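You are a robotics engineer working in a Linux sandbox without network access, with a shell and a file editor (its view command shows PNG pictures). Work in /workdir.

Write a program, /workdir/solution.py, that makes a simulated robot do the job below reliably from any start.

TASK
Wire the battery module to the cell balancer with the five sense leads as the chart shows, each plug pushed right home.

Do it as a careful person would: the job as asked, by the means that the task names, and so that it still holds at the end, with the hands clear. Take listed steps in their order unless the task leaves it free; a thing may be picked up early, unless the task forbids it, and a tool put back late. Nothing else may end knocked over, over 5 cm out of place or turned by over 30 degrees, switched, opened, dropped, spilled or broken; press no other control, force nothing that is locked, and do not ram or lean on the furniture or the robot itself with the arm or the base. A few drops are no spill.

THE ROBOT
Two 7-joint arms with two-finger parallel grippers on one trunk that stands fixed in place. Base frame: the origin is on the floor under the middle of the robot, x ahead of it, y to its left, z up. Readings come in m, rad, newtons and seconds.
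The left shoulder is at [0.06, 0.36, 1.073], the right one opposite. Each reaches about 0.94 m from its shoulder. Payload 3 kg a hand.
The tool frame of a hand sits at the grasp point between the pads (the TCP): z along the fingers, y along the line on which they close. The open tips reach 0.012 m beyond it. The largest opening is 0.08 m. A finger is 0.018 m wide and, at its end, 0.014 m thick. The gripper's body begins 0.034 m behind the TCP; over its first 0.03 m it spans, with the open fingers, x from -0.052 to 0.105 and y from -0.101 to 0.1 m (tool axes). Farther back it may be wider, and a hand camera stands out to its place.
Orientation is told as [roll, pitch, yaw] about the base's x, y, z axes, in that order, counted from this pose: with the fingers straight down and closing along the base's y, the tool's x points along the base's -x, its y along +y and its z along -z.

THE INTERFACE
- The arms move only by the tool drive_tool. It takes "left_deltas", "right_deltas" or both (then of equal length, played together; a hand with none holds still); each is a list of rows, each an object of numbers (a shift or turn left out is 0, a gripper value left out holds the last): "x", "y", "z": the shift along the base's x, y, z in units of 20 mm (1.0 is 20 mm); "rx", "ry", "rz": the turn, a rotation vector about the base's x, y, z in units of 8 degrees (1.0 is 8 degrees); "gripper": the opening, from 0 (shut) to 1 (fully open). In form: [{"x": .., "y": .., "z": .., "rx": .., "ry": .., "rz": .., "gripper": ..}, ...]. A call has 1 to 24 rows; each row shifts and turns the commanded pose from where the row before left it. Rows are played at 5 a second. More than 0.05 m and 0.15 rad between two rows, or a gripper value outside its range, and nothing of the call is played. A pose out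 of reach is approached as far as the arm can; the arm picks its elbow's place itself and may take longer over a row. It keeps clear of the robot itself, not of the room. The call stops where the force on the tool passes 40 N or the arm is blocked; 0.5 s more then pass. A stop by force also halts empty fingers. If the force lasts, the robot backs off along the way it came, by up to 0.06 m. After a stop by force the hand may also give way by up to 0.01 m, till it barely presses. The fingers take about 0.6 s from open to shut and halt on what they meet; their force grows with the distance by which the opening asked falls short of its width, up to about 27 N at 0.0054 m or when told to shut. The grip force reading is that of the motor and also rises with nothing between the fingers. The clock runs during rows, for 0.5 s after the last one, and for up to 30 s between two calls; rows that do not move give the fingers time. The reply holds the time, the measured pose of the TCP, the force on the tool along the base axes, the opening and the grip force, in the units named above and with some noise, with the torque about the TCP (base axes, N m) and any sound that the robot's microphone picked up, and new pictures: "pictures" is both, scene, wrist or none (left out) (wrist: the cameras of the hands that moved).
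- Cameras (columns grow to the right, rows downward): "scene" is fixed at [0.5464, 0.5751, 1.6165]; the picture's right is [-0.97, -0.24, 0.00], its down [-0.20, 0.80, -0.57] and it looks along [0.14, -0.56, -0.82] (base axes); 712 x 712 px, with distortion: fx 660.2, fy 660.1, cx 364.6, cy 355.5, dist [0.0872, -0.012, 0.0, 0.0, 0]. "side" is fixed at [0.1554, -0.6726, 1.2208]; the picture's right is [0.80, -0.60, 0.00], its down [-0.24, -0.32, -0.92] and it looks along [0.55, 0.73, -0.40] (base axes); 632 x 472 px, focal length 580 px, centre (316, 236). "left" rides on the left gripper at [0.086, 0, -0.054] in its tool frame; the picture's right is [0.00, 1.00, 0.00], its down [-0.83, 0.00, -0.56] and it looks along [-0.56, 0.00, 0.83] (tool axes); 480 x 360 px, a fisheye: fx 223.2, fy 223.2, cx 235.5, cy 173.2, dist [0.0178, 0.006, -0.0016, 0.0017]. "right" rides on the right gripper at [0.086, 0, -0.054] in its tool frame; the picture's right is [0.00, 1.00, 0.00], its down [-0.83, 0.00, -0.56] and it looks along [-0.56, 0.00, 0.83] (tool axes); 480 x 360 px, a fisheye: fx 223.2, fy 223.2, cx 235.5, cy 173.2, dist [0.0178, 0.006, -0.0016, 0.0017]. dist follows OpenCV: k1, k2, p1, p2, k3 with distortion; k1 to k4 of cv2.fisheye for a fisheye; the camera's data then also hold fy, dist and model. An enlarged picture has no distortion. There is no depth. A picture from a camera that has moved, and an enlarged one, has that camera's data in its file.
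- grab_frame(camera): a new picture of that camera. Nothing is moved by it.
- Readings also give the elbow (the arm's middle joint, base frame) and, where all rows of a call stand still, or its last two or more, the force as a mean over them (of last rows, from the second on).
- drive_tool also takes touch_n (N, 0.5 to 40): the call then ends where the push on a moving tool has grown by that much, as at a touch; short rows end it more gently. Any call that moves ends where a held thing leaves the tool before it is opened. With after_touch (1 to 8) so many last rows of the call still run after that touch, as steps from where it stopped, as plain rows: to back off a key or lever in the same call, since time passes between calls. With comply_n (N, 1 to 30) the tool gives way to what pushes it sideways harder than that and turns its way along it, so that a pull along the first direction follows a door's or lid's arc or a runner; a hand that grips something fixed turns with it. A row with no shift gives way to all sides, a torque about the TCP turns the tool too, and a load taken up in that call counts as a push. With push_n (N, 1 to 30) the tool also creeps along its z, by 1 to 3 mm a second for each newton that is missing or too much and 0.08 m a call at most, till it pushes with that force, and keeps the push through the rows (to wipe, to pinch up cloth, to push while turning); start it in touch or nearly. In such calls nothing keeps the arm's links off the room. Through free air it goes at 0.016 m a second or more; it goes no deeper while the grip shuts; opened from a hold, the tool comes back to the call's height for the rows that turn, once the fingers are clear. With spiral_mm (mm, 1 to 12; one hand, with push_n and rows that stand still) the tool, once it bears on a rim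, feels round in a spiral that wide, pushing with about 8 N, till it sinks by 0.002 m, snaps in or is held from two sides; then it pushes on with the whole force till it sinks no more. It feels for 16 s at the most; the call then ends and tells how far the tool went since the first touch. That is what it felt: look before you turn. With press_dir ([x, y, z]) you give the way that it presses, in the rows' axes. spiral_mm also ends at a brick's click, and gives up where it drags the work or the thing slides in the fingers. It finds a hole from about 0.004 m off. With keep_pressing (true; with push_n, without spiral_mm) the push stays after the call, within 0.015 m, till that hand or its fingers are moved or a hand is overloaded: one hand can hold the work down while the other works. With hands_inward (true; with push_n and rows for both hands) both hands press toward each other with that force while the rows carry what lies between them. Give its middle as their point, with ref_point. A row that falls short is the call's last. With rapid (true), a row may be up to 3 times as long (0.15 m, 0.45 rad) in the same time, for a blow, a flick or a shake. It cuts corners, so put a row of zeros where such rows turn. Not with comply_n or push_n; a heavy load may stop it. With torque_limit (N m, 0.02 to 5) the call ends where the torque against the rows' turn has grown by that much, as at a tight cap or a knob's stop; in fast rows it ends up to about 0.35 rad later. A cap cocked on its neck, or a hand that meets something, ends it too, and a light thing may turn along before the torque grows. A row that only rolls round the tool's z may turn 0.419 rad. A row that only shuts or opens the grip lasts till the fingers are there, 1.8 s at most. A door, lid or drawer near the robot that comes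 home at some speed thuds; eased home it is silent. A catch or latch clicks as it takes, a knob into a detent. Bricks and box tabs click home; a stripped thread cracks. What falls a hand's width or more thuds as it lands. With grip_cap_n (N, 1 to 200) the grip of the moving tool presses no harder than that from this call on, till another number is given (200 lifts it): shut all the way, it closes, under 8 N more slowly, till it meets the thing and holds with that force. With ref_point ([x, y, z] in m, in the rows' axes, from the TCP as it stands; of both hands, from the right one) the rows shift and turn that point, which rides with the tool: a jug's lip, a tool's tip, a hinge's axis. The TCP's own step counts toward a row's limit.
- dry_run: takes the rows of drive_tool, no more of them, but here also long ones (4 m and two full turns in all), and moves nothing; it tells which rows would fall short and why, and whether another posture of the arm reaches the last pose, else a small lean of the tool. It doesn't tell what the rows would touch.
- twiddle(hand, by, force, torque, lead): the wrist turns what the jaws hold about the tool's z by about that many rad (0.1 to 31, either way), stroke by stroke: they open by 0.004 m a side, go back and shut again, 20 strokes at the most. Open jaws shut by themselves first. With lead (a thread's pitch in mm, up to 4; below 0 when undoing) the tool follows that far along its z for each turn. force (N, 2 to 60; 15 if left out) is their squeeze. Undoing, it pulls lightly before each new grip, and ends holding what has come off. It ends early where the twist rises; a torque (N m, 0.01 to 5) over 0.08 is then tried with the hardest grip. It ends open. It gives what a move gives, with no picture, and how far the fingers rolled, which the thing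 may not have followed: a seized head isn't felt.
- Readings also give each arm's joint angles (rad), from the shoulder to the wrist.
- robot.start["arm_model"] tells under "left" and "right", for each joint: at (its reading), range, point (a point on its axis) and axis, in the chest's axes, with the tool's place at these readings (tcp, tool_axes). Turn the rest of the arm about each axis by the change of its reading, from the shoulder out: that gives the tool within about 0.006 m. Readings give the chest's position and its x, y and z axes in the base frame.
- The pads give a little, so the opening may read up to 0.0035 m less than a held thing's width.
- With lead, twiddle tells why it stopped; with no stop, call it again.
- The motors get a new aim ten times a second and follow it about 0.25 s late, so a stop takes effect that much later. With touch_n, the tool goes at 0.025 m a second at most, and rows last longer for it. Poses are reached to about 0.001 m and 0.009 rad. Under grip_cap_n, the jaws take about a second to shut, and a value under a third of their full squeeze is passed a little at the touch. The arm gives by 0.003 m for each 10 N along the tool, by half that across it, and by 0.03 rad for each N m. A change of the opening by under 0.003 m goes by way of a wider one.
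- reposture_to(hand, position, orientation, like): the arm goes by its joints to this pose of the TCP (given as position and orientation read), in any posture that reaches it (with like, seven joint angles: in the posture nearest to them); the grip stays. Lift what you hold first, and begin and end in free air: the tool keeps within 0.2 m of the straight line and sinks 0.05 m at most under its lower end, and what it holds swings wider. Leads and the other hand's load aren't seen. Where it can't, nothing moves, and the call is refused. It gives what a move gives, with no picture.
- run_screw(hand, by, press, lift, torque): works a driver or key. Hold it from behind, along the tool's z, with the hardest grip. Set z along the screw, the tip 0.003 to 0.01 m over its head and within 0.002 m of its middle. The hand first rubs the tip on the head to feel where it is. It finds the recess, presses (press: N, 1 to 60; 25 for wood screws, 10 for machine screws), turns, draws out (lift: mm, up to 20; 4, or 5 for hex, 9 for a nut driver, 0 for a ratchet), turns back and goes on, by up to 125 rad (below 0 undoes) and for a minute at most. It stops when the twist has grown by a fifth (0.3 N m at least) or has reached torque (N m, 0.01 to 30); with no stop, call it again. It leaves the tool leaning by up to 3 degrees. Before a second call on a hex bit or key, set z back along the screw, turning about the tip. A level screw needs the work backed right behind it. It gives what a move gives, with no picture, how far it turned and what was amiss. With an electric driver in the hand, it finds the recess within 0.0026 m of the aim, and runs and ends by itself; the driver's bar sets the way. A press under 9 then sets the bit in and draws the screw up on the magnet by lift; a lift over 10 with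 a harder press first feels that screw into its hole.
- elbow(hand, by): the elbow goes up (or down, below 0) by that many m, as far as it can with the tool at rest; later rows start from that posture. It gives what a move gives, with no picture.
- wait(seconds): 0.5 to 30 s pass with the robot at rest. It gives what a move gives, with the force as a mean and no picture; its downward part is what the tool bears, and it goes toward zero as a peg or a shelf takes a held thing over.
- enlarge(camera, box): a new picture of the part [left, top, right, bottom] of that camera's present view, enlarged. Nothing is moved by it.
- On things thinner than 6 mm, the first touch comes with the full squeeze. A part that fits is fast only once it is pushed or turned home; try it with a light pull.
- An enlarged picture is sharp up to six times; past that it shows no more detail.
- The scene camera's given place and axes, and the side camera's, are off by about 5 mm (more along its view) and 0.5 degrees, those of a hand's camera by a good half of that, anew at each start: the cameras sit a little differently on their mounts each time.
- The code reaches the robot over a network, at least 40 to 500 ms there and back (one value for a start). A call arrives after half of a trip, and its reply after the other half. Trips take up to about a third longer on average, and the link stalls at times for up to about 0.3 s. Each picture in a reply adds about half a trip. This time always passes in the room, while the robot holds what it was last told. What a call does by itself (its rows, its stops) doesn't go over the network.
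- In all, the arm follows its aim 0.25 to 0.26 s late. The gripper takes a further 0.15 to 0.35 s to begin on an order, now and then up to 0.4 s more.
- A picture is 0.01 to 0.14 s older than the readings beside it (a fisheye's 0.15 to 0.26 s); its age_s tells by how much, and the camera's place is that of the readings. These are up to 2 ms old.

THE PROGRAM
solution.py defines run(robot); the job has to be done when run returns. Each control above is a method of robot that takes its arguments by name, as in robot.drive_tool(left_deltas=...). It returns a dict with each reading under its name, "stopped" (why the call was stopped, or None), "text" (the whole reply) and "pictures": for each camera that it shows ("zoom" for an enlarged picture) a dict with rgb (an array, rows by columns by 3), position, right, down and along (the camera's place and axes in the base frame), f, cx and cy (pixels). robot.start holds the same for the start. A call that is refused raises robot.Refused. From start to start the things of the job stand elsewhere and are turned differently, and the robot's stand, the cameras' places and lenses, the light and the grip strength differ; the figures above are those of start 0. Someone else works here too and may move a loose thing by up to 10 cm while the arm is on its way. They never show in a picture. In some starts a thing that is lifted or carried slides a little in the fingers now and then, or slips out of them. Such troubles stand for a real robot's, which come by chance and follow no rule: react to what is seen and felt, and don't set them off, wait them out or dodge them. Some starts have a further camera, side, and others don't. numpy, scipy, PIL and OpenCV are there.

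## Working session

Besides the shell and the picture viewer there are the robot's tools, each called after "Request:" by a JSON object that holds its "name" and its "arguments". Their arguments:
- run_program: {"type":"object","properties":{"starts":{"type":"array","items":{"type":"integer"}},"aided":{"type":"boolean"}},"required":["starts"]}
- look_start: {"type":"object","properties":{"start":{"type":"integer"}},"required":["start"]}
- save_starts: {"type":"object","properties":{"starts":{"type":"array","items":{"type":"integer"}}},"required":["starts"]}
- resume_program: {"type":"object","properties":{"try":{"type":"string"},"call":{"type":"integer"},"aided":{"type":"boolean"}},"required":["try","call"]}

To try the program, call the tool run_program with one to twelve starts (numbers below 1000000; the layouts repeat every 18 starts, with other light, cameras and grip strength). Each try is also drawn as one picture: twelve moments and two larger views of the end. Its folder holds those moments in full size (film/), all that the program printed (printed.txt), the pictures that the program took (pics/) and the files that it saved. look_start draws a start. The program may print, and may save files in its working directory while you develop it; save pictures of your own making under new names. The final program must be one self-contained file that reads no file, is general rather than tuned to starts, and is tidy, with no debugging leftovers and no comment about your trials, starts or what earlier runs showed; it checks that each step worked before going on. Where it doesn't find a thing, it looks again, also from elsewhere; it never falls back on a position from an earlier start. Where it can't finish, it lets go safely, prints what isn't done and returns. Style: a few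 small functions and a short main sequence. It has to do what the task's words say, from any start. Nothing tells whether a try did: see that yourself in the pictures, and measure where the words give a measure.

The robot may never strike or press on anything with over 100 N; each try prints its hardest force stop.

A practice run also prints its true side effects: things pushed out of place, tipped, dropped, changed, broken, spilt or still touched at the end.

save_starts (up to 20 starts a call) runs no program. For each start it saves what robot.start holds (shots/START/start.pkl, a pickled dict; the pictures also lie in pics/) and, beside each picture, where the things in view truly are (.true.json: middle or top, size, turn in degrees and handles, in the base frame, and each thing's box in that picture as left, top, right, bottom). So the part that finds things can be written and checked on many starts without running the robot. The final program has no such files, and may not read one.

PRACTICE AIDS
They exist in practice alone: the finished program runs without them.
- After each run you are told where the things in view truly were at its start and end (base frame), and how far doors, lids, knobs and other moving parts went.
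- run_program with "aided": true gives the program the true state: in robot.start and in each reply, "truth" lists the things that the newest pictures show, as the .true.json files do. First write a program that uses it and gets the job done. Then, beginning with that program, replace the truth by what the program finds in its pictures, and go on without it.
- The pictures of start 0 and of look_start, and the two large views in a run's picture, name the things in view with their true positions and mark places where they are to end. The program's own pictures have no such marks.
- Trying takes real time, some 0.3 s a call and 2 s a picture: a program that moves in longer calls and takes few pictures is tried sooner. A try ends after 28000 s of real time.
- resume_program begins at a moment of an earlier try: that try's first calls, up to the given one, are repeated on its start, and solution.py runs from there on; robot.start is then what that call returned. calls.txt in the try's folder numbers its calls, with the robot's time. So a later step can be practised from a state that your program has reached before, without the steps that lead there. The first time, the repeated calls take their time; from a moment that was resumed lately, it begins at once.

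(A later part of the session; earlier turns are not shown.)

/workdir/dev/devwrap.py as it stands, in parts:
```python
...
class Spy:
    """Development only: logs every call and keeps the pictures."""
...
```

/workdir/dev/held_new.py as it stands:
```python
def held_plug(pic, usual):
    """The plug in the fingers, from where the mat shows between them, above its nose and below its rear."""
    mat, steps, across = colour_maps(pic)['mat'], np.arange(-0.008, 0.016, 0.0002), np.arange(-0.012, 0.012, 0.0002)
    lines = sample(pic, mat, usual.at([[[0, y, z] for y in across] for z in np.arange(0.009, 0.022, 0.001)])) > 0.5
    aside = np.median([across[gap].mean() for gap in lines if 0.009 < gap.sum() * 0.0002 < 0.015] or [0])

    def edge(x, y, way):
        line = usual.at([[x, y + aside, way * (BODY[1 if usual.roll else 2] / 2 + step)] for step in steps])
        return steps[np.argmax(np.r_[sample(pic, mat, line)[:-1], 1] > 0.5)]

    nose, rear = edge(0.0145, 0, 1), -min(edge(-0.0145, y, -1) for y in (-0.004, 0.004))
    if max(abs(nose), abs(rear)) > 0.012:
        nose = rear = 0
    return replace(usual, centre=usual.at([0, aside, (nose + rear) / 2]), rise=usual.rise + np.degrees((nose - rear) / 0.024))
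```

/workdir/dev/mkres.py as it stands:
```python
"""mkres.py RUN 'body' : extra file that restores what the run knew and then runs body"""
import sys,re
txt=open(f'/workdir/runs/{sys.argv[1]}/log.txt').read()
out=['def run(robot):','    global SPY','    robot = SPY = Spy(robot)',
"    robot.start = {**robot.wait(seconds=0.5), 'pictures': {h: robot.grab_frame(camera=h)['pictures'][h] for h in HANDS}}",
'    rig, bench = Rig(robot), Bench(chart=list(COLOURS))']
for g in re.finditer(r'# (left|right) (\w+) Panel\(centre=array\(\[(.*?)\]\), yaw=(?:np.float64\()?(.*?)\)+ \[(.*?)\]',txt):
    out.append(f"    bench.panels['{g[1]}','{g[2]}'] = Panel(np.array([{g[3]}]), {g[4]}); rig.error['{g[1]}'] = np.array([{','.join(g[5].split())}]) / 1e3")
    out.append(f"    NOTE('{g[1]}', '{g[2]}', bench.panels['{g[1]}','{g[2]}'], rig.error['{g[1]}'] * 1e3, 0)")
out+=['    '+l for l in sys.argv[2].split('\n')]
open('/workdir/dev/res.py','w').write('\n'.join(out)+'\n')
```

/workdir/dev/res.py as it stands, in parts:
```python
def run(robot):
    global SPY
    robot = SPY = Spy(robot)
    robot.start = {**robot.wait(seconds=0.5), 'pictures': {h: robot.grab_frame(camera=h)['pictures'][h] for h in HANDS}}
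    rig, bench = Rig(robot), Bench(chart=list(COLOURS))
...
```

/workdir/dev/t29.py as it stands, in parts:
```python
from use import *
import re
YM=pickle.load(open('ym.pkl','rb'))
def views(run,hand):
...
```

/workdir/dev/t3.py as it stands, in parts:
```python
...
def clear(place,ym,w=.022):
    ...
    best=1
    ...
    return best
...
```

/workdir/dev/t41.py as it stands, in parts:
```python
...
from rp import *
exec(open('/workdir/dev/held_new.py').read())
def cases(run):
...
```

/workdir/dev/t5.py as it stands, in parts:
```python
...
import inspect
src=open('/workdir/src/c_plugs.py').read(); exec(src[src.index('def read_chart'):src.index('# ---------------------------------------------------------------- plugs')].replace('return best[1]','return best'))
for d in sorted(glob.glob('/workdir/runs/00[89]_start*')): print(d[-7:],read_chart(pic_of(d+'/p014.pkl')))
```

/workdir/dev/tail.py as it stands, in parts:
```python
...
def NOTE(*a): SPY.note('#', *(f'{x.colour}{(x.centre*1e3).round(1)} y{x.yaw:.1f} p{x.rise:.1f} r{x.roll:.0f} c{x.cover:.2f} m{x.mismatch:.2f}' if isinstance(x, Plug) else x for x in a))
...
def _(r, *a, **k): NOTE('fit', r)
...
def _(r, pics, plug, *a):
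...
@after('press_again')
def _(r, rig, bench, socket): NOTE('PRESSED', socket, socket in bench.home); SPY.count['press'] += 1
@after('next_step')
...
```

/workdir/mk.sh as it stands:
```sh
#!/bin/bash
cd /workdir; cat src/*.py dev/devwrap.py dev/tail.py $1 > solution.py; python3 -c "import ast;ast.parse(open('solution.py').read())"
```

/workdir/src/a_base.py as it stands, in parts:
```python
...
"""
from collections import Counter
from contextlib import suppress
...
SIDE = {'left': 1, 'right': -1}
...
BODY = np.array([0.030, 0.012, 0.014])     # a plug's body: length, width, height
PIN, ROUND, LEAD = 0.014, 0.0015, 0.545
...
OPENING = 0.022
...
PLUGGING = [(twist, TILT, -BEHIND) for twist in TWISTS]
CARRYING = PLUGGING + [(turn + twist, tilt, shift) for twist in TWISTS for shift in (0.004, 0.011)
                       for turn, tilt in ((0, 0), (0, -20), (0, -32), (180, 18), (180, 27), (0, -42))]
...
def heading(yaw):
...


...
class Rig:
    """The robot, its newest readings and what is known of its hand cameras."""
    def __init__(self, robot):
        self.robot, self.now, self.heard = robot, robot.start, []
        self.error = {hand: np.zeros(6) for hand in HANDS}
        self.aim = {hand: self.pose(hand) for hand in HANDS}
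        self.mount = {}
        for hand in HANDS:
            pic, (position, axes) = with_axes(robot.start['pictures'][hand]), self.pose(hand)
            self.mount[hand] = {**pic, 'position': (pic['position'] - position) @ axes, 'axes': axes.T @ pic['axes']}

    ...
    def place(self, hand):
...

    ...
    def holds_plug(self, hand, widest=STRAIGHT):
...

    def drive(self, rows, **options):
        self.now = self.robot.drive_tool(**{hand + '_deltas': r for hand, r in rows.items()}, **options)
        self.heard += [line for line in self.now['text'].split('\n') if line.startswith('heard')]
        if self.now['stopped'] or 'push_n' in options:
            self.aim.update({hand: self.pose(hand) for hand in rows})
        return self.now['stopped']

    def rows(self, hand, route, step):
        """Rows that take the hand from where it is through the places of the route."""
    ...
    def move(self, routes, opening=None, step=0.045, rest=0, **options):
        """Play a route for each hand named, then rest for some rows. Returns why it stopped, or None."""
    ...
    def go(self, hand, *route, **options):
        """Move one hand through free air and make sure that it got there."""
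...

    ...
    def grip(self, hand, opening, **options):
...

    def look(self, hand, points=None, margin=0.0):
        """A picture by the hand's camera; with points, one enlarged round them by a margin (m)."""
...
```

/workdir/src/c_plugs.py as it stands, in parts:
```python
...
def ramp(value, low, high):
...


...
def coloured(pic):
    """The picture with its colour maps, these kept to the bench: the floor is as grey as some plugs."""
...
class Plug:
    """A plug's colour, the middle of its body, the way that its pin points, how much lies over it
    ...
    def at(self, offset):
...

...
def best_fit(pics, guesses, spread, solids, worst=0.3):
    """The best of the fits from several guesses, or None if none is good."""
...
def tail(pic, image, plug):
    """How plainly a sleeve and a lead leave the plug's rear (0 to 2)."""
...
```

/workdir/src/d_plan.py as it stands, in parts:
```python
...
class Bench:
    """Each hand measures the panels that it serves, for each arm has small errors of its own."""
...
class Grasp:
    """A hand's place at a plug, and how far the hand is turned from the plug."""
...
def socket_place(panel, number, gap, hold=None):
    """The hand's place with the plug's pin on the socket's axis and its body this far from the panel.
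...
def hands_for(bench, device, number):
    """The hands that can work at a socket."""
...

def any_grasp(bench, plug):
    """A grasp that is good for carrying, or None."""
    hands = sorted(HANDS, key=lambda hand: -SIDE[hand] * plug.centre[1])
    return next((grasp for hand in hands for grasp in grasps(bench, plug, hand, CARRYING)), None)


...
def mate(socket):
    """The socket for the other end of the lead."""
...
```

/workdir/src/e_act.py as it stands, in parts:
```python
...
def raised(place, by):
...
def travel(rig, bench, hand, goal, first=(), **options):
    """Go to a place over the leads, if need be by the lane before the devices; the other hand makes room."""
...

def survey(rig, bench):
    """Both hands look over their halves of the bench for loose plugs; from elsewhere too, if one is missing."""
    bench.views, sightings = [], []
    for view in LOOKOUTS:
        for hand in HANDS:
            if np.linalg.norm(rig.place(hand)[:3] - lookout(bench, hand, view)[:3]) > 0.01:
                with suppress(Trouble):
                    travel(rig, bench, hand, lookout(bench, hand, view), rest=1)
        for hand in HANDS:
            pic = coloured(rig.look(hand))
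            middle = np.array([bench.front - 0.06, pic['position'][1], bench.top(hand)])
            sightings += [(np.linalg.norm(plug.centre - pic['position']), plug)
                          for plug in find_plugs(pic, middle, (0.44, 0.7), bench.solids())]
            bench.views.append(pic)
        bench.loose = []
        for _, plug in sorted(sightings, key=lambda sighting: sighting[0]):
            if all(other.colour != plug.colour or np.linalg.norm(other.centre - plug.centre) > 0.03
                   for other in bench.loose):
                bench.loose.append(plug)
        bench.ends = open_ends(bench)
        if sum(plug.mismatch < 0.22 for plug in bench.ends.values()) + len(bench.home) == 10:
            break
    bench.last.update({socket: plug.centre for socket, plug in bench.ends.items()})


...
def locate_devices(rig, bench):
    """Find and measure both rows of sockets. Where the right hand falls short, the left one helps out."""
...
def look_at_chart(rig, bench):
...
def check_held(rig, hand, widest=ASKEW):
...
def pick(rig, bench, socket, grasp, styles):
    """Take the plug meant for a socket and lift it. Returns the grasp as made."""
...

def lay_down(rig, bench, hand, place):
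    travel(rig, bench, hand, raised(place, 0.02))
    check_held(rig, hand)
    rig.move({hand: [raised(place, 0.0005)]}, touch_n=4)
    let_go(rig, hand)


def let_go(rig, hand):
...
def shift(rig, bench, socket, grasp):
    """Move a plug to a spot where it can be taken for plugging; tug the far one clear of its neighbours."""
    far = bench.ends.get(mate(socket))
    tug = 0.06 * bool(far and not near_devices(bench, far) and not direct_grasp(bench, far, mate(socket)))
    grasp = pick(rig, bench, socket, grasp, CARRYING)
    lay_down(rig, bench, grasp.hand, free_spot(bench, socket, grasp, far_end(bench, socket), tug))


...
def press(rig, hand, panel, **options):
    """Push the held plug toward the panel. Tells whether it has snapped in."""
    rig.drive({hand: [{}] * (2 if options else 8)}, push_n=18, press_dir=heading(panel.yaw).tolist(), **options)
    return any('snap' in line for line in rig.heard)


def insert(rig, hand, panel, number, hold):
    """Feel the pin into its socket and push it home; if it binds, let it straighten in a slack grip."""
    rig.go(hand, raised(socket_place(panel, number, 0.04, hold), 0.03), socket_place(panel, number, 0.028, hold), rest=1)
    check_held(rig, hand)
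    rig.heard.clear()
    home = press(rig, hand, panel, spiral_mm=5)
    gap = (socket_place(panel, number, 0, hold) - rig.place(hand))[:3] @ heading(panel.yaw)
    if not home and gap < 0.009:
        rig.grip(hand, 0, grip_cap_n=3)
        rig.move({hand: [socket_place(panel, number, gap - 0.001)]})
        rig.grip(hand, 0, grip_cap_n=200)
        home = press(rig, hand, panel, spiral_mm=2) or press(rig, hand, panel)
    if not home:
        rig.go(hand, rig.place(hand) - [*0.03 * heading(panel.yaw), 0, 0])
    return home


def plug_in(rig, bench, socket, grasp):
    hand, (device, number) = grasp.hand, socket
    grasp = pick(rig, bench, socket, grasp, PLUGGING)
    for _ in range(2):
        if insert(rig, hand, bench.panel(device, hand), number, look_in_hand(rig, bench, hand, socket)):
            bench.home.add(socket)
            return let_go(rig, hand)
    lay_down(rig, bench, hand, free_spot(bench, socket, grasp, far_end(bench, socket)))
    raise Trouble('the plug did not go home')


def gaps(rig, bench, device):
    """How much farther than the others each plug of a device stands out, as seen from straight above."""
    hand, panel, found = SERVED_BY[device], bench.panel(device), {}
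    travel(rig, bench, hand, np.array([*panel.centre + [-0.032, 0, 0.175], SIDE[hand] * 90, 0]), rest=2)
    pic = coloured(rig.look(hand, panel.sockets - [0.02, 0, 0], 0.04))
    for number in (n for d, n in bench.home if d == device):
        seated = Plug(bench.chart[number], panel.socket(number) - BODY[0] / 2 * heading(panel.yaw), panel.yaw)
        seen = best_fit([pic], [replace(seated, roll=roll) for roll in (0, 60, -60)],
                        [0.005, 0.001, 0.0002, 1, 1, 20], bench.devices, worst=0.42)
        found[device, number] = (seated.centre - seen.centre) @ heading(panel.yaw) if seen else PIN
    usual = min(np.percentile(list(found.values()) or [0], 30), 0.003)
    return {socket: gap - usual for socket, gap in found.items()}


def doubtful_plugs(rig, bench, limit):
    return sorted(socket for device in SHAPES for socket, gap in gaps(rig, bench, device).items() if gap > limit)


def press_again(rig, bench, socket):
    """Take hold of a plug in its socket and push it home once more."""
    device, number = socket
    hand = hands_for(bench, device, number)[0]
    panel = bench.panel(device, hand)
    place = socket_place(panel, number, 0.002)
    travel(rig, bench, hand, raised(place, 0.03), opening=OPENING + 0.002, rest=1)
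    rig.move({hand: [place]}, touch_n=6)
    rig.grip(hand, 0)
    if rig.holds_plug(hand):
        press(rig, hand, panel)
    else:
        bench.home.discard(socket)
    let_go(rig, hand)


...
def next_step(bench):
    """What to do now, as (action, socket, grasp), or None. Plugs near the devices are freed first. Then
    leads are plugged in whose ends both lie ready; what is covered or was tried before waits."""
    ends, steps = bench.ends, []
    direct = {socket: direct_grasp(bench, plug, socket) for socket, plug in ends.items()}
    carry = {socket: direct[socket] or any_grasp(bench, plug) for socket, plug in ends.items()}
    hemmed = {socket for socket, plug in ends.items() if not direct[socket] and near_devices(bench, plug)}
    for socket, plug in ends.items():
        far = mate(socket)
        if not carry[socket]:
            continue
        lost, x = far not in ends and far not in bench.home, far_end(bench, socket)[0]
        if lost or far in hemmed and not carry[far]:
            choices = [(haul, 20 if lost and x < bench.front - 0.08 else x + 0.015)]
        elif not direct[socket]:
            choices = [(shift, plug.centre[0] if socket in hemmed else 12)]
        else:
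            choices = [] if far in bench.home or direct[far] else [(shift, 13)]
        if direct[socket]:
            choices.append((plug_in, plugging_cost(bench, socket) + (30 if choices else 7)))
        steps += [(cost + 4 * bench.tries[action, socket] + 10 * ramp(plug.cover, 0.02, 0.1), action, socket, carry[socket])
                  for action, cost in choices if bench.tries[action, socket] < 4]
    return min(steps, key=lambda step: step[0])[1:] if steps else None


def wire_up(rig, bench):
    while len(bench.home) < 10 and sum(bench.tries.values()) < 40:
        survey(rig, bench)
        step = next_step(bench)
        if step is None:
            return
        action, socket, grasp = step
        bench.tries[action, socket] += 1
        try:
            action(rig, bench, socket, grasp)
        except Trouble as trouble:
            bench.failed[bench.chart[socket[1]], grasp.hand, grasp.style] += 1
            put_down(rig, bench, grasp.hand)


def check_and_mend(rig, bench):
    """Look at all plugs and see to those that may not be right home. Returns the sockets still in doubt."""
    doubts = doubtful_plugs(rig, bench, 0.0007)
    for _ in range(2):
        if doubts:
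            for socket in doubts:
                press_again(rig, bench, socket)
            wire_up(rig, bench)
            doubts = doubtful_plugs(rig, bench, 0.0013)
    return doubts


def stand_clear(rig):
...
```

```bash
cd /workdir && for f in $(grep -l "passed its limit" runs/01[4-7]*/log.txt); do echo $f; grep -B1 -A2 "^[0-9].*passed its limit" $f | sed 's/ q \[[^]]*\]//; s/stops so far[^N]*N//' | cut -c1-200; done | grep -v "017_start100" | head -70
```

```text
runs/014_start74/log.txt
364 782.8 drive l 1 [0.6052, 0.4111, 0.759] [0.1, -16.6, 79.2] F [0.1, 0.4, -0.2] w 0.0222
365 784.4 drive l 1 [0.6058, 0.4108, 0.7621] [0.0, -17.1, 79.3] F [-1.1, -0.3, 5.9] w 0.0109  stopped in row 1 (left hand): the force on the tool passed its limit at 40 N (the readings are from after 
366 785.7 drive l 2 [0.6028, 0.4013, 0.8181] [0.2, -16.5, 79.3] F [0.0, 0.6, -0.2] w 0.0108 
367 789.3 drive l 13 [0.6346, 0.4533, 0.8406] [-0.2, 12.1, 0.1] F [0.6, -0.5, -0.1] w 0.0108 
runs/015_start85/log.txt
287 581.5 drive l 1 [0.6492, 0.1875, 0.7582] [-0.3, -17.7, 77.4] F [-0.3, 0.2, -0.4] w 0.024
288 583.0 drive l 1 [0.6494, 0.1861, 0.7621] [-0.6, -17.8, 77.5] F [0.5, -0.2, 1.9] w 0.0233  stopped in row 1 (left hand): the force on the tool passed its limit at 40 N (the readings are from after 
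# TROUBLE the plug is not in the fingers as it should be
289 584.5 drive l 1 [0.6482, 0.1873, 0.762] [-0.6, -17.8, 77.5] F [1.2, 0.7, -0.9] w 0.0339 
runs/015_start87/log.txt
25 30.3 drive l 1 [0.6942, 0.3122, 0.7632] [0.0, -16.8, -37.2] F [0.8, -0.1, 0.1] w 0.0501
26 31.6 drive l 1 [0.694, 0.3121, 0.7684] [0.0, -16.9, -37.1] F [0.7, -0.3, 0.6] w 0.0  stopped in row 1 (left hand): the force on the tool passed its limit at 40 N (the readings are from after the st
# TROUBLE the plug is not in the fingers as it should be
27 32.5 drive l 1 [0.6936, 0.3123, 0.7673] [0.0, -16.9, -37.1] F [0.2, -0.2, -1.5] w 0.0222 
--
115 200.3 drive l 1 [0.729, 0.3721, 0.7627] [0.3, -26.4, -36.7] F [0.5, -0.8, -0.3] w 0.0496 
116 201.6 drive l 1 [0.731, 0.3733, 0.769] [0.5, -26.5, -36.9] F [-0.2, -0.4, 1.9] w 0.0  stopped in row 1 (left hand): the force on the tool passed its limit at 40 N (the readings are from after the 
# TROUBLE the plug is not in the fingers as it should be
117 202.8 drive l 1 [0.7308, 0.3732, 0.7687] [0.5, -26.5, -36.9] F [-0.1, 1.0, 0.4] w 0.0217 
--
157 286.3 drive l 1 [0.7721, 0.1948, 0.8379] [0.3, -18.1, -0.2] F [-0.6, 0.3, 0.3] w 0.0002 
158 287.3 drive l 1 [0.7733, 0.1946, 0.8381] [-0.1, -19.0, -0.2] F [-1.1, 0.2, 4.6] w 0.0002  stopped in row 1 (left hand): the force on the tool passed its limit at 46 N (the readings are from after 
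159 288.1 drive l 1 [0.7733, 0.1946, 0.8381] [-0.1, -19.1, -0.2] F [-1.7, -0.1, 4.8] w 0.0002 
160 289.6 drive l 2 [0.7759, 0.1949, 0.8389] [0.1, -18.7, -0.2] F [-0.2, 0.6, 1.3] w 0.0002 the left tool went since the first touch: [0.0025, 0.0002, 0.0009]  stopped in row 2 (left hand): the force 
161 291.7 drive l 8 [0.7785, 0.1944, 0.8397] [0.1, -19.1, 0.0] F [-18.9, 2.1, 5.6] w 0.0002 
# depth2 [24.4137  2.8262 18.5102  0.8966 -6.9205] False
--
373 729.1 drive l 7 [0.7265, 0.3532, 0.8176] [-0.1, -26.1, -0.6] F [-0.4, 0.4, 0.2] w 0.0107 
374 739.9 drive l 2 [0.7599, 0.3521, 0.8196] [0.4, -25.7, -0.5] F [0.4, 0.6, 0.4] w 0.0107 the left tool went since the first touch: [0.0, -0.0007, 0.0025]  stopped in row 2 (left hand): the force on 
# depth [ 4.2051  0.5323  0.9121  0.5176 -0.2736] False
375 741.2 drive l 1 [0.7599, 0.3521, 0.8196] [0.4, -25.7, -0.5] F [0.9, 0.0, -0.6] w 0.0113 
376 742.1 drive l 1 [0.76, 0.3518, 0.8158] [0.3, -23.8, -0.4] F [0.5, 0.2, -1.3] w 0.0113  stopped in row 1 (left hand): the force on the tool passed its limit at 40 N (the readings are from after the
377 743.5 drive l 1 [0.76, 0.3518, 0.8158] [0.3, -23.8, -0.5] F [0.0, -0.2, 0.6] w 0.0105 
378 749.9 drive l 2 [0.7598, 0.3498, 0.8173] [0.3, -23.9, -0.2] F [-3.0, -0.4, 0.7] w 0.0105 the left tool went since the first touch: [0.0, -0.0017, 0.0014]  stopped in row 2 (left hand): the force o
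379 752.1 drive l 8 [0.7599, 0.3498, 0.817] [0.4, -23.5, -0.2] F [-14.8, 0.9, 4.4] w 0.0105 
# depth2 [ 4.2051 -1.7677 -1.6879  0.8471 -2.5082] False
--
427 833.5 drive l 1 [0.5843, 0.4464, 0.7639] [-0.1, -17.4, 2.6] F [0.9, -0.6, 0.1] w 0.0299 
428 834.7 drive l 1 [0.5837, 0.4458, 0.7663] [-0.1, -17.4, 2.6] F [-0.7, 0.9, 1.4] w 0.0  stopped in row 1 (left hand): the force on the tool passed its limit at 40 N (the readings are from after the 
# TROUBLE the plug is not in the fingers as it should be
429 835.9 drive l 1 [0.5837, 0.4458, 0.7664] [-0.1, -17.4, 2.6] F [-0.9, 0.6, -0.1] w 0.0221 
runs/015_start94/log.txt
25 31.5 drive l 1 [0.6953, 0.3011, 0.7545] [0.0, -18.6, -27.2] F [-0.4, 1.1, -0.7] w 0.0497
26 32.5 drive l 1 [0.6958, 0.3007, 0.7562] [0.0, -18.4, -27.3] F [0.3, -1.8, 2.8] w 0.0115  stopped in row 1 (left hand): the force on the tool passed its limit at 40 N (the readings are from after th
27 33.6 drive l 2 [0.6957, 0.2881, 0.8115] [0.0, -18.2, -26.7] F [-0.8, 0.6, -0.1] w 0.0112 
28 37.4 drive l 11 [0.6084, 0.3023, 0.7765] [0.3, -18.1, -85.1] F [-0.8, -0.1, 0.3] w 0.0112 
208 395.2 drive l 2 [0.7561, 0.1942, 0.8538] [0.0, -7.1, 0.0] F [0.3, -0.9, -0.7] w 0.0218
209 397.8 drive l 8 [0.6948, 0.2255, 0.8734] [-1.0, -8.9, -0.9] F [3.6, -13.7, -4.6] w 0.0236  stopped in row 5 (left hand): the force on the tool passed its limit at 57 N (the readings are from after
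# TROUBLE the left hand did not reach its place (stopped in row 5 (left hand): the force on the tool passed its limit at 57 N (the readings are from after the stop); the commanded pose is now the meas
210 399.5 drive r 5 [0.5936, -0.1234, 0.9281] [0.3, -10.0, 0.0] F [0.3, -0.2, -0.5] w 0.0239 
--
# STEP ('module', 2) plug_in left (0, 18.0, -0.005)
213 407.2 drive l 18 [0.6498, 0.2313, 0.8675] [-0.9, -8.9, 43.3] F [6.1, -14.8, -5.0] w 0.0245  stopped in row 8 (left hand): the force on the tool passed its limit at 48 N (the readings are from afte
# TROUBLE the left hand did not reach its place (stopped in row 8 (left hand): the force on the tool passed its limit at 48 N (the readings are from after the stop); the commanded pose is now the meas
214 409.9 drive l 1 [0.6509, 0.224, 0.8659] [-1.4, -8.8, 43.2] F [3.0, -6.5, -3.6] w 0.0359 
--
421 851.2 drive r 7 [0.5946, -0.4319, 0.9325] [-0.2, -10.1, -0.1] F [0.4, 0.1, 0.0] w 0.0221 
422 856.6 drive l 24 [0.6425, 0.1266, 0.8326] [1.8, 24.2, 9.1] F [6.0, 13.7, -3.2] w 0.011  stopped in row 19 (left hand): the force on the tool passed its limit at 46 N (the readings are from after t
# TROUBLE the left hand did not reach its place (stopped in row 19 (left hand): the force on the tool passed its limit at 46 N (the readings are from after the stop); the commanded pose is now the mea
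423 860.3 drive l 3 [0.6445, 0.1322, 0.7758] [0.3, 24.3, 8.5] F [3.0, 8.0, -0.4] w 0.011  stopped in row 3 (left hand): the force on the tool changed by as much as was asked; the commanded pose now li
runs/017_start112/log.txt
378 657.2 drive r 1 [0.5884, 0.1449, 0.7577] [0.0, -19.7, -75.0] F [-0.4, -0.2, 2.4] w 0.0291
379 658.4 drive r 1 [0.5885, 0.1475, 0.7642] [0.2, -20.1, -74.9] F [-2.3, 0.6, 4.9] w 0.0107  stopped in row 1 (right hand): the force on the tool passed its limit at 40 N (the readings are from after
380 659.4 drive r 2 [0.59, 0.154, 0.8146] [0.2, -20.2, -74.9] F [0.6, 0.0, -0.2] w 0.0107 
381 662.4 drive r 12 [0.6312, 0.0569, 0.8418] [0.1, 12.0, -0.6] F [4.8, 6.4, -1.0] w 0.0019 
runs/017_start91/log.txt
336 739.0 drive l 1 [0.6498, 0.0301, 0.7596] [-0.3, 40.3, -115.7] F [0.2, 0.7, 2.5] w 0.029
337 740.2 drive l 1 [0.6501, 0.0292, 0.7604] [-0.1, 40.3, -115.8] F [-2.8, 0.9, 0.0] w 0.0137  stopped in row 1 (left hand): the force on the tool passed its limit at 40 N (the readings are from after
338 742.2 drive l 2 [0.6523, 0.0426, 0.8208] [-0.3, 40.6, -116.1] F [-0.8, -0.6, 0.4] w 0.0156 
```

```bash
cd /workdir && rm -rf src_v3 && cp -r src src_v3 && python3 - <<'E'
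import re
def sub(path, old, new, count=1):
    s=open(path).read(); assert s.count(old)>=1, (path, old); open(path,'w').write(s.replace(old,new,count))
def replace_def(path, name, new):
    s=open(path).read()
    m=re.search(r'^def '+name+r'\(.*?(?=^\n\n(?:def |@|class |# -)|\Z)', s, re.S|re.M); assert m, name
    open(path,'w').write(s[:m.start()]+new.strip('\n')+'\n'+s[m.end():])
replace_def('src/c_plugs.py','held_plug',open('dev/held_new.py').read())

A='src/a_base.py'
sub(A,"self.robot, self.now, self.heard = robot, robot.start, []","self.robot, self.now, self.sounds = robot, robot.start, set()")
sub(A,"""        self.heard += [line for line in self.now['text'].split('\\n') if line.startswith('heard')]
""","""        self.sounds.update(*(re.findall('[a-z]+', line) for line in re.findall('heard:(.*)', self.now['text'])))
""")
sub(A,"""    def drive(self, rows, **options):""","""    def heard(self, sound):
        \"\"\"Whether there was such a sound since this was last asked.\"\"\"
        heard, self.sounds = sound in self.sounds, self.sounds - {sound}
        return heard

    def drive(self, rows, **options):""")
sub(A,"from collections import Counter","import re\nfrom collections import Counter")

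D='src/d_plan.py'
sub(D,'''def any_grasp(bench, plug):''','''def seated_grasp(bench, socket):
    """The grasp of a plug that is in its socket."""
    hand = hands_for(bench, *socket)[0]
    return Grasp(hand, socket_place(bench.panel(socket[0], hand), socket[1], 0.002), OPENING + 0.002, 0, PLUGGING[0])


def any_grasp(bench, plug):''')

E_='src/e_act.py'
sub(E_,'''def lay_down(rig, bench, hand, place):''','''def grip_seated(rig, bench, grasp):
    """Close the hand on a plug in its socket. Tells whether it is there."""
    travel(rig, bench, grasp.hand, raised(grasp.place, 0.03), opening=grasp.opening, rest=1)
    rig.move({grasp.hand: [grasp.place]}, touch_n=6)
    rig.grip(grasp.hand, 0)
    return rig.holds_plug(grasp.hand)


def unplug(rig, bench, socket, grasp):
    if grip_seated(rig, bench, grasp):
        rig.go(grasp.hand, grasp.place - [*0.04 * heading(grasp.place[3]), 0, 0], step=0.005)
    bench.home.discard(socket)
    check_held(rig, grasp.hand)
    return grasp


def lay_down(rig, bench, hand, place):''')
sub(E_,'''    grasp = pick(rig, bench, socket, grasp, CARRYING)
    route, anchor''','''    grasp = unplug(rig, bench, socket, grasp) if socket in bench.home else pick(rig, bench, socket, grasp, CARRYING)
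    route, anchor''')
sub(E_,"return any('snap' in line for line in rig.heard)","return rig.heard('snap')")
sub(E_,"    rig.heard.clear()\n","    rig.sounds.discard('snap')\n")
sub(E_,"""            bench.home.add(socket)
""","""            bench.home.add(socket)
            del bench.last[socket]
""")
replace_def(E_,'gaps','''
def gaps(rig, bench, device):
    """How much farther than the others each plug of a device stands out, as seen from straight above."""
    hand, found = hands_for(bench, device, 0)[0], {}
    panel = bench.panel(device, hand)
    travel(rig, bench, hand, np.array([*panel.centre + [-0.032, 0, 0.175], SIDE[hand] * 90, 0]), rest=2)
    pic = coloured(rig.look(hand, panel.sockets - [0.02, 0, 0], 0.04))
    pic['maps']['black'] = np.maximum(pic['maps']['black'], pic['maps']['white'])    # it glares from this side
    for number in (n for d, n in bench.home if d == device):
        seated = Plug(bench.chart[number], panel.socket(number) - BODY[0] / 2 * heading(panel.yaw), panel.yaw)
        seen = best_fit([pic], [replace(seated, roll=roll) for roll in (0, 60, -60)],
                        [0.005, 0.001, 0.0002, 1, 1, 20], bench.devices, worst=0.42)
        found[device, number] = (seated.centre - seen.centre) @ heading(panel.yaw) if seen else PIN
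    usual = min(np.percentile(list(found.values()), 30), 0.003)
    return {socket: gap - usual for socket, gap in found.items()}
''')
replace_def(E_,'doubtful_plugs','''
def doubtful_plugs(rig, bench, limit):
    devices = sorted({device for device, _ in bench.home})
    return [socket for device in devices for socket, gap in gaps(rig, bench, device).items() if gap > limit]
''')
replace_def(E_,'press_again','''
def press_again(rig, bench, sockets):
    """Push plugs home once more; note those that have come out."""
    for socket in sockets:
        grasp = seated_grasp(bench, socket)
        with suppress(Trouble):
            if grip_seated(rig, bench, grasp):
                press(rig, grasp.hand, bench.panel(socket[0], grasp.hand))
            else:
                bench.home.discard(socket)
        let_go(rig, grasp.hand)
''')
sub(E_,'''            for socket in doubts:
                press_again(rig, bench, socket)
''','''            press_again(rig, bench, doubts)
''')
sub(E_,'''        survey(rig, bench)
        step = next_step(bench)''','''        if rig.heard('pop'):
            press_again(rig, bench, doubtful_plugs(rig, bench, 0.002))
        survey(rig, bench)
        step = next_step(bench)''')
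sub(E_,'''        steps += [(cost + 4 * bench.tries[action, socket] + 10 * ramp(plug.cover, 0.02, 0.1), action, socket, carry[socket])
                  for action, cost in choices if bench.tries[action, socket] < 4]
    return min(steps, key=lambda step: step[0])[1:] if steps else None
''','''        steps += [(cost + 10 * ramp(plug.cover, 0.02, 0.1), action, socket, carry[socket]) for action, cost in choices]
    steps += [(28 if not carry.get(mate(socket)) else 60, haul, socket, seated_grasp(bench, socket))
              for socket in bench.home if mate(socket) not in bench.home]
    steps = [step for step in steps if bench.tries[step[1:3]] < 4]
    return min(steps, key=lambda step: step[0] + 4 * bench.tries[step[1:3]])[1:] if steps else None
''')
sub(E_,'''    leads are plugged in whose ends both lie ready; what is covered or was tried before waits."""''','''    leads are plugged in whose ends both lie ready; what is covered or was tried before waits. A plug that
    cannot be got at in any other way is drawn out by its other end, even if that has to be unplugged."""''')
sub(E_,"except Trouble as trouble:\n            bench.failed","except Trouble:\n            bench.failed")
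T='dev/tail.py'
sub(T,"def _(r, rig, bench, socket): NOTE('PRESSED', socket, socket in bench.home); SPY.count['press'] += 1","def _(r, rig, bench, sockets): NOTE('PRESSED', [(s, s in bench.home) for s in sockets]); SPY.count['press'] += len(sockets)")
E
./mk.sh && sed -n '/^def next_step/,/^def stand_clear/p' src/e_act.py
```

```text
def next_step(bench):
    """What to do now, as (action, socket, grasp), or None. Plugs near the devices are freed first. Then
    leads are plugged in whose ends both lie ready; what is covered or was tried before waits. A plug that
    cannot be got at in any other way is drawn out by its other end, even if that has to be unplugged."""
    ends, steps = bench.ends, []
    direct = {socket: direct_grasp(bench, plug, socket) for socket, plug in ends.items()}
    carry = {socket: direct[socket] or any_grasp(bench, plug) for socket, plug in ends.items()}
    hemmed = {socket for socket, plug in ends.items() if not direct[socket] and near_devices(bench, plug)}
    for socket, plug in ends.items():
        far = mate(socket)
        if not carry[socket]:
            continue
        lost, x = far not in ends and far not in bench.home, far_end(bench, socket)[0]
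        if lost or far in hemmed and not carry[far]:
            choices = [(haul, 20 if lost and x < bench.front - 0.08 else x + 0.015)]
        elif not direct[socket]:
            choices = [(shift, plug.centre[0] if socket in hemmed else 12)]
        else:
            choices = [] if far in bench.home or direct[far] else [(shift, 13)]
        if direct[socket]:
            choices.append((plug_in, plugging_cost(bench, socket) + (30 if choices else 7)))
        steps += [(cost + 10 * ramp(plug.cover, 0.02, 0.1), action, socket, carry[socket]) for action, cost in choices]
    steps += [(28 if not carry.get(mate(socket)) else 60, haul, socket, seated_grasp(bench, socket))
              for socket in bench.home if mate(socket) not in bench.home]
    steps = [step for step in steps if bench.tries[step[1:3]] < 4]
    return min(steps, key=lambda step: step[0] + 4 * bench.tries[step[1:3]])[1:] if steps else None


def wire_up(rig, bench):
    while len(bench.home) < 10 and sum(bench.tries.values()) < 40:
        if rig.heard('pop'):
            press_again(rig, bench, doubtful_plugs(rig, bench, 0.002))
        survey(rig, bench)
        step = next_step(bench)
        if step is None:
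            return
        action, socket, grasp = step
        bench.tries[action, socket] += 1
        try:
            action(rig, bench, socket, grasp)
        except Trouble:
            bench.failed[bench.chart[socket[1]], grasp.hand, grasp.style] += 1
            put_down(rig, bench, grasp.hand)


def check_and_mend(rig, bench):
    """Look at all plugs and see to those that may not be right home. Returns the sockets still in doubt."""
    doubts = doubtful_plugs(rig, bench, 0.0007)
    for _ in range(2):
        if doubts:
            press_again(rig, bench, doubts)
            wire_up(rig, bench)
            doubts = doubtful_plugs(rig, bench, 0.0013)
    return doubts


def stand_clear(rig):
```

```bash
cd /workdir && python3 - <<'E'
def sub(path, old, new, count=1):
    s=open(path).read(); assert s.count(old)>=1, (path, old); open(path,'w').write(s.replace(old,new,count))
E_='src/e_act.py'
sub(E_,'''    steps += [(28 if not carry.get(mate(socket)) else 60, haul, socket, seated_grasp(bench, socket))
              for socket in bench.home if mate(socket) not in bench.home]
    steps = [step for step in steps if bench.tries[step[1:3]] < 4]
''','''    steps += [(30, haul, socket, seated_grasp(bench, socket)) for socket in bench.home if mate(socket) not in bench.home]
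''')
sub(E_,"sum(bench.tries.values()) < 40","sum(bench.tries.values()) < 50")
E
grep -n -B3 "ends b2(42" runs/017_start91/log.txt | cut -c1-100; grep -n "PRESSED" runs/017_start91/log.txt; grep -B2 -m1 "gaps" runs/017_start91/log.txt | cut -c1-80; awk '/STEP \(.module., 4\) plug_in/{f=1} f' runs/017_start91/log.txt | grep -v '^#' | cut -c1-90 | head -24
```

```text
688-526 1179.5 drive r 7 [0.5976, -0.0248, 0.931] [-0.1, -10.2, -0.1] F [-0.1, -0.2, -0.5] w 0.0224 
689-527 grab_frame left None
690-528 grab_frame right None
691:# ends b2(42,54,7)Xh
679:# PRESSED ('balancer', 0) True
686:# PRESSED ('balancer', 2) False
# fit blue[757.3 334.9 790.4] y0.8 p0.1 r2 c0.00 m0.10
# fit black[758.4 454.9 790.4] y0.2 p-0.0 r9 c0.00 m0.10
# gaps {'m0': -1.1, 'm1': 0.1, 'm2': -0.0, 'm3': 0.3, 'm4': 0.4}
492 1098.9 drive l 15 [0.5346, 0.3611, 0.8693] [0.1, -10.0, 94.0] F [0.6, -0.2, 0.4] w 0.0
493 enlarge left [99, 60, 233, 194]
494 1101.5 drive l 6 [0.5958, 0.3675, 0.8389] [0.3, -18.0, 94.1] F [-0.1, -0.6, -0.7] w 0.
495 enlarge left [151, 46, 322, 216]
496 1104.7 drive l 3 [0.5944, 0.3685, 0.7772] [0.1, -17.3, 93.4] F [-0.5, 0.0, 0.1] w 0.02
497 1106.0 drive l 2 [0.5941, 0.3714, 0.7774] [0.0, -17.2, 93.4] F [-0.2, -0.4, -0.3] w 0.
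498 1107.5 drive l 1 [0.594, 0.3721, 0.7581] [0.1, -17.3, 93.4] F [-0.2, 0.3, -0.5] w 0.02
499 1108.9 drive l 1 [0.5938, 0.3723, 0.7581] [-0.2, -16.8, 93.5] F [0.8, 0.9, 0.2] w 0.01
500 1110.2 drive l 2 [0.5912, 0.3613, 0.8166] [-0.1, -16.8, 93.4] F [-0.4, 0.1, -0.1] w 0.
501 1113.8 drive l 14 [0.6369, 0.2948, 0.8417] [0.0, 11.8, 0.5] F [-1.1, 0.9, -0.4] w 0.01
502 enlarge left [156, 161, 318, 322]
503 1116.5 drive l 6 [0.7298, 0.2928, 0.8024] [0.1, -17.1, 0.5] F [-0.2, 0.5, 0.2] w 0.010
504 1127.4 drive l 2 [0.7552, 0.295, 0.802] [2.0, -15.7, -2.2] F [-1.6, -0.4, -0.6] w 0.01
505 1128.9 drive l 1 [0.7552, 0.295, 0.8021] [2.0, -15.7, -2.2] F [0.3, 0.5, 0.6] w 0.022 
506 1130.3 drive l 2 [0.7566, 0.2932, 0.8513] [-0.1, -15.7, -1.6] F [-0.8, 0.3, 0.5] w 0.0
507 1135.3 drive l 21 [0.7418, 0.3755, 0.9666] [0.1, 0.2, 89.6] F [0.0, 0.2, 0.2] w 0.022 
508 enlarge left [192, 14, 259, 210]
509 1138.9 drive l 4 [0.5922, 0.4344, 0.9666] [-0.2, 0.3, 89.6] F [0.3, -0.1, -0.2] w 0.02
510 1142.4 drive r 15 [0.734, 0.0698, 0.9639] [-0.2, -0.4, -86.3] F [0.3, -0.1, 0.6] w 0.0
511 enlarge right [208, 0, 302, 218]
512 1148.0 drive r 7 [0.597, -0.2021, 0.9637] [-0.1, -0.4, -86.2] F [-1.1, 0.5, 0.7] w 0.0
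513 1151.8 drive l 15 [0.7512, 0.1538, 0.8304] [0.0, -17.8, -0.2] F [-0.7, 0.5, -0.3] w 0.
514 1153.9 drive l 1 [0.7511, 0.1511, 0.8017] [0.0, -17.8, -0.1] F [0.3, 0.6, -0.3] w 0.02
515 1155.4 drive l 1 [0.7508, 0.1543, 0.8017] [0.1, -17.8, 0.2] F [-1.2, 5.4, 1.5] w 0.011
```

```bash
cd /workdir && python3 dev/mkres.py 017_start91 'bench.home = set(product(SHAPES, range(5)))
print(check_and_mend(rig, bench), len(bench.home))
stand_clear(rig); print(dict(SPY.count))' && ./mk.sh dev/res.py
```

```text
(no output)
```

Request:
{"name": "resume_program", "arguments": {"try": "017_start91", "call": 506, "aided": true}}

```text
start 91: the program crashed; ended at 1158 s after 5 calls; force stops 3, the hardest at 47 N; side effects: none; picture: runs/018_start91/film.png
truly, at the start (base frame, m): black sense lead middle [0.713, 0.302, 0.742]; black plug middle [0.771, 0.567, 0.747], turned 168.0 degrees; black plug middle [0.655, 0.036, 0.747], turned 168.0 degrees; white sense lead middle [0.592, 0.32, 0.742]; white plug middle [0.593, 0.588, 0.747], turned -180.0 degrees; white plug middle [0.592, 0.061, 0.747], turned 155.0 degrees; yellow sense lead middle [0.757, 0.173, 0.742]; yellow plug middle [0.716, 0.441, 0.747], turned -164.0 degrees; yellow plug middle [0.776, -0.099, 0.747], turned -176.0 degrees; blue sense lead middle [0.568, 0.229, 0.743]; blue plug middle [0.613, 0.493, 0.747], turned 175.0 degrees; blue plug middle [0.566, -0.035, 0.747], turned 180.0 degrees; red sense lead middle [0.703, 0.057, 0.743]; red plug middle [0.708, 0.329, 0.747], turned -179.0 degrees; red plug middle [0.677, -0.213, 0.747], turned 173.0 degrees
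truly, at the end (base frame, m): black sense lead middle [0.679, 0.214, 0.744]; black plug middle [0.613, 0.474, 0.748], turned -163.0 degrees; black plug middle [0.635, 0.019, 0.749], turned 60.0 degrees; white sense lead middle [0.638, 0.272, 0.759]; white plug middle [0.76, 0.415, 0.79], turned 90.0 degrees; white plug middle [0.76, 0.115, 0.79], turned -90.0 degrees; yellow sense lead middle [0.635, 0.162, 0.756]; yellow plug middle [0.651, 0.404, 0.747], turned 173.0 degrees; yellow plug middle [0.758, 0.074, 0.79], turned -89.0 degrees; blue sense lead middle [0.641, 0.174, 0.766]; blue plug middle [0.76, 0.335, 0.79], turned 90.0 degrees; blue plug middle [0.76, 0.035, 0.79], turned -90.0 degrees; red sense lead middle [0.692, 0.096, 0.753]; red plug middle [0.647, 0.309, 0.747], turned -139.0 degrees; red plug middle [0.758, -0.005, 0.79], turned -91.0 degrees; wiring chart middle [1.016, -0.009, 0.902], turned -110.0 degrees
Traceback (most recent call last):
  File "solution.py", line 1229, in run
    print(check_and_mend(rig, bench), len(bench.home))
          ~~~~~~~~~~~~~~^^^^^^^^^^^^
  File "solution.py", line 1115, in check_and_mend
    doubts = doubtful_plugs(rig, bench, 0.0007)
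  File "solution.py", line 1033, in doubtful_plugs
    return [socket for device in devices for socket, gap in gaps(rig, bench, device).items() if gap > limit]
                                                            ~~~~^^^^^^^^^^^^^^^^^^^^
  File "solution.py", line 1177, in g
    r = f(*a, **k); hook(r, *a, **k); return r
  File "solution.py", line 1019, in gaps
    travel(rig, bench, hand, np.array([*panel.centre + [-0.032, 0, 0.175], SIDE[hand] * 90, 0]), rest=2)
    ~~~~~~^^^^^^^^^^^^^^^^^^^^^^^^^^^^^^^^^^^^^^^^^^^^^^^^^^^^^^^^^^^^^^^^^^^^^^^^^^^^^^^^^^^^^^^^^^^^^^
  File "solution.py", line 794, in travel
    rig.go(hand, *first, *route, goal, **options)
    ~~~~~~^^^^^^^^^^^^^^^^^^^^^^^^^^^^^^^^^^^^^^^
  File "solution.py", line 211, in go
    stopped = self.move({hand: route}, **options)
  File "solution.py", line 201, in move
    stopped = self.drive({hand: own[first:first + 24] for hand, own in rows.items()}, **options)
  File "solution.py", line 168, in drive
    self.now = self.robot.drive_tool(**{hand + '_deltas': r for hand, r in rows.items()}, **options)
               ~~~~~~~~~~~~~~~~~~~~~^^^^^^^^^^^^^^^^^^^^^^^^^^^^^^^^^^^^^^^^^^^^^^^^^^^^^^^^^^^^^^^^
  File "solution.py", line 1155, in call
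    r = f(**kw); s.n += 1
Refused: row 1 steps farther than a row can; nothing moved
```

```bash
cd /workdir && tail -5 runs/018_start91/log.txt | cut -c1-220; sed -n '/def rows/,/def go/p' src/a_base.py; grep -c "30, haul" src/e_act.py
```

```text
3 grab_frame right None
# left module Panel(centre=array([0.7731, 0.3754, 0.7904]), yaw=0.12715227400111678) [-0.1525  0.3071  0.3029 -1.3202 -2.8758 -0.8695] 0
# right balancer Panel(centre=array([0.7744, 0.0757, 0.7913]), yaw=0.06980987355286043) [-0.6618 -2.299   2.6133  2.6827  4.0583  1.7972] 0
# left balancer Panel(centre=array([0.7728, 0.0748, 0.7913]), yaw=0.10668419618606342) [-0.8138  1.015  -0.2758 -0.3536 -2.0659 -0.6506] 0
4 1157.4 drive r 6 [0.592, -0.2876, 0.9264] [0.3, -10.2, -0.1] F [0.5, -0.3, 0.2] w 0.022 q [0.2, 0.1, -0.1, 2.4, -0.0, 0.5, 0.2] stops so far: 3, the hardest at 47 N
    def rows(self, hand, route, step):
        """Rows that take the hand from where it is through the places of the route."""
        (position, axes), start, rows = self.aim[hand], self.place(hand), []
        for goal in np.array(route, float):
            way = goal - start
            if rows and not way.any():
                continue
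            count = int(np.ceil(max(np.linalg.norm(way[:3]) / step, np.linalg.norm(way[3:]) / 8.2, 1)))
            for at in np.linspace(start, goal, count + 1)[1:]:
                new = frame(*at[3:]) @ DOWN
                turn = Rotation.from_matrix(new @ axes.T).as_rotvec(degrees=True)
                rows.append(dict(zip(('x', 'y', 'z', 'rx', 'ry', 'rz'),
                                     np.r_[(at[:3] - position) / 0.02, turn / 8].tolist())))
                position, axes = at[:3], new
            start = goal
        self.aim[hand] = position, axes
        return rows

    def move(self, routes, opening=None, step=0.045, rest=0, **options):
        """Play a route for each hand named, then rest for some rows. Returns why it stopped, or None."""
        rows = {hand: self.rows(hand, route, step) for hand, route in routes.items()}
        count = max(map(len, rows.values())) + rest
        for own in rows.values():
            own += [{} for _ in range(count - len(own))]
            if opening is not None:
                own[0]['gripper'] = opening / 0.08
        for first in range(0, count, 24):
            stopped = self.drive({hand: own[first:first + 24] for hand, own in rows.items()}, **options)
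            if stopped:
                return stopped
        for hand in routes:
            if np.linalg.norm(self.aim[hand][0] - self.pose(hand)[0]) > 0.004:
                self.aim[hand] = self.pose(hand)
        return None

    def go(self, hand, *route, **options):
1
```

```bash
cd /workdir && python3 - <<'E'
def sub(path, old, new, count=1):
    s=open(path).read(); assert s.count(old)>=1, (path, old); open(path,'w').write(s.replace(old,new,count))
sub('src/a_base.py','''                turn = Rotation.from_matrix(new @ axes.T).as_rotvec(degrees=True)
                rows.append(dict(zip(('x', 'y', 'z', 'rx', 'ry', 'rz'),
                                     np.r_[(at[:3] - position) / 0.02, turn / 8].tolist())))
''','''                shift, turn = at[:3] - position, Rotation.from_matrix(new @ axes.T).as_rotvec(degrees=True)
                parts = int(max(np.linalg.norm(shift) / 0.0495, np.linalg.norm(turn) / 8.55)) + 1
                row = np.r_[shift / 0.02, turn / 8] / parts
                rows += [dict(zip(('x', 'y', 'z', 'rx', 'ry', 'rz'), row.tolist())) for _ in range(parts)]
''')
E
cat > dev/res.py <<'E'
def run(robot):
    """a whole job, then a plug is pulled out and dropped at the panel's foot"""
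    global SPY
    robot = SPY = Spy(robot)
    rig, bench = Rig(robot), Bench()
    locate_devices(rig, bench); look_at_chart(rig, bench); wire_up(rig, bench)
    print('first', check_and_mend(rig, bench), len(bench.home), dict(SPY.count))
    for socket in ('balancer', 2), ('module', 1):
        NOTE('SABOTAGE', socket)
        grasp = seated_grasp(bench, socket)
        unplug(rig, bench, socket, grasp)
        x, y, z, yaw, tilt = rig.place(grasp.hand)
        rig.move({grasp.hand: [[x + 0.01, y + 0.01, z - 0.025, yaw, tilt]]}, touch_n=5)
        let_go(rig, grasp.hand)
        bench.home.add(socket); bench.tries.clear()
        print('after', socket, check_and_mend(rig, bench), len(bench.home), dict(SPY.count))
    stand_clear(rig)
E
./mk.sh dev/res.py
```

```text
(no output)
```

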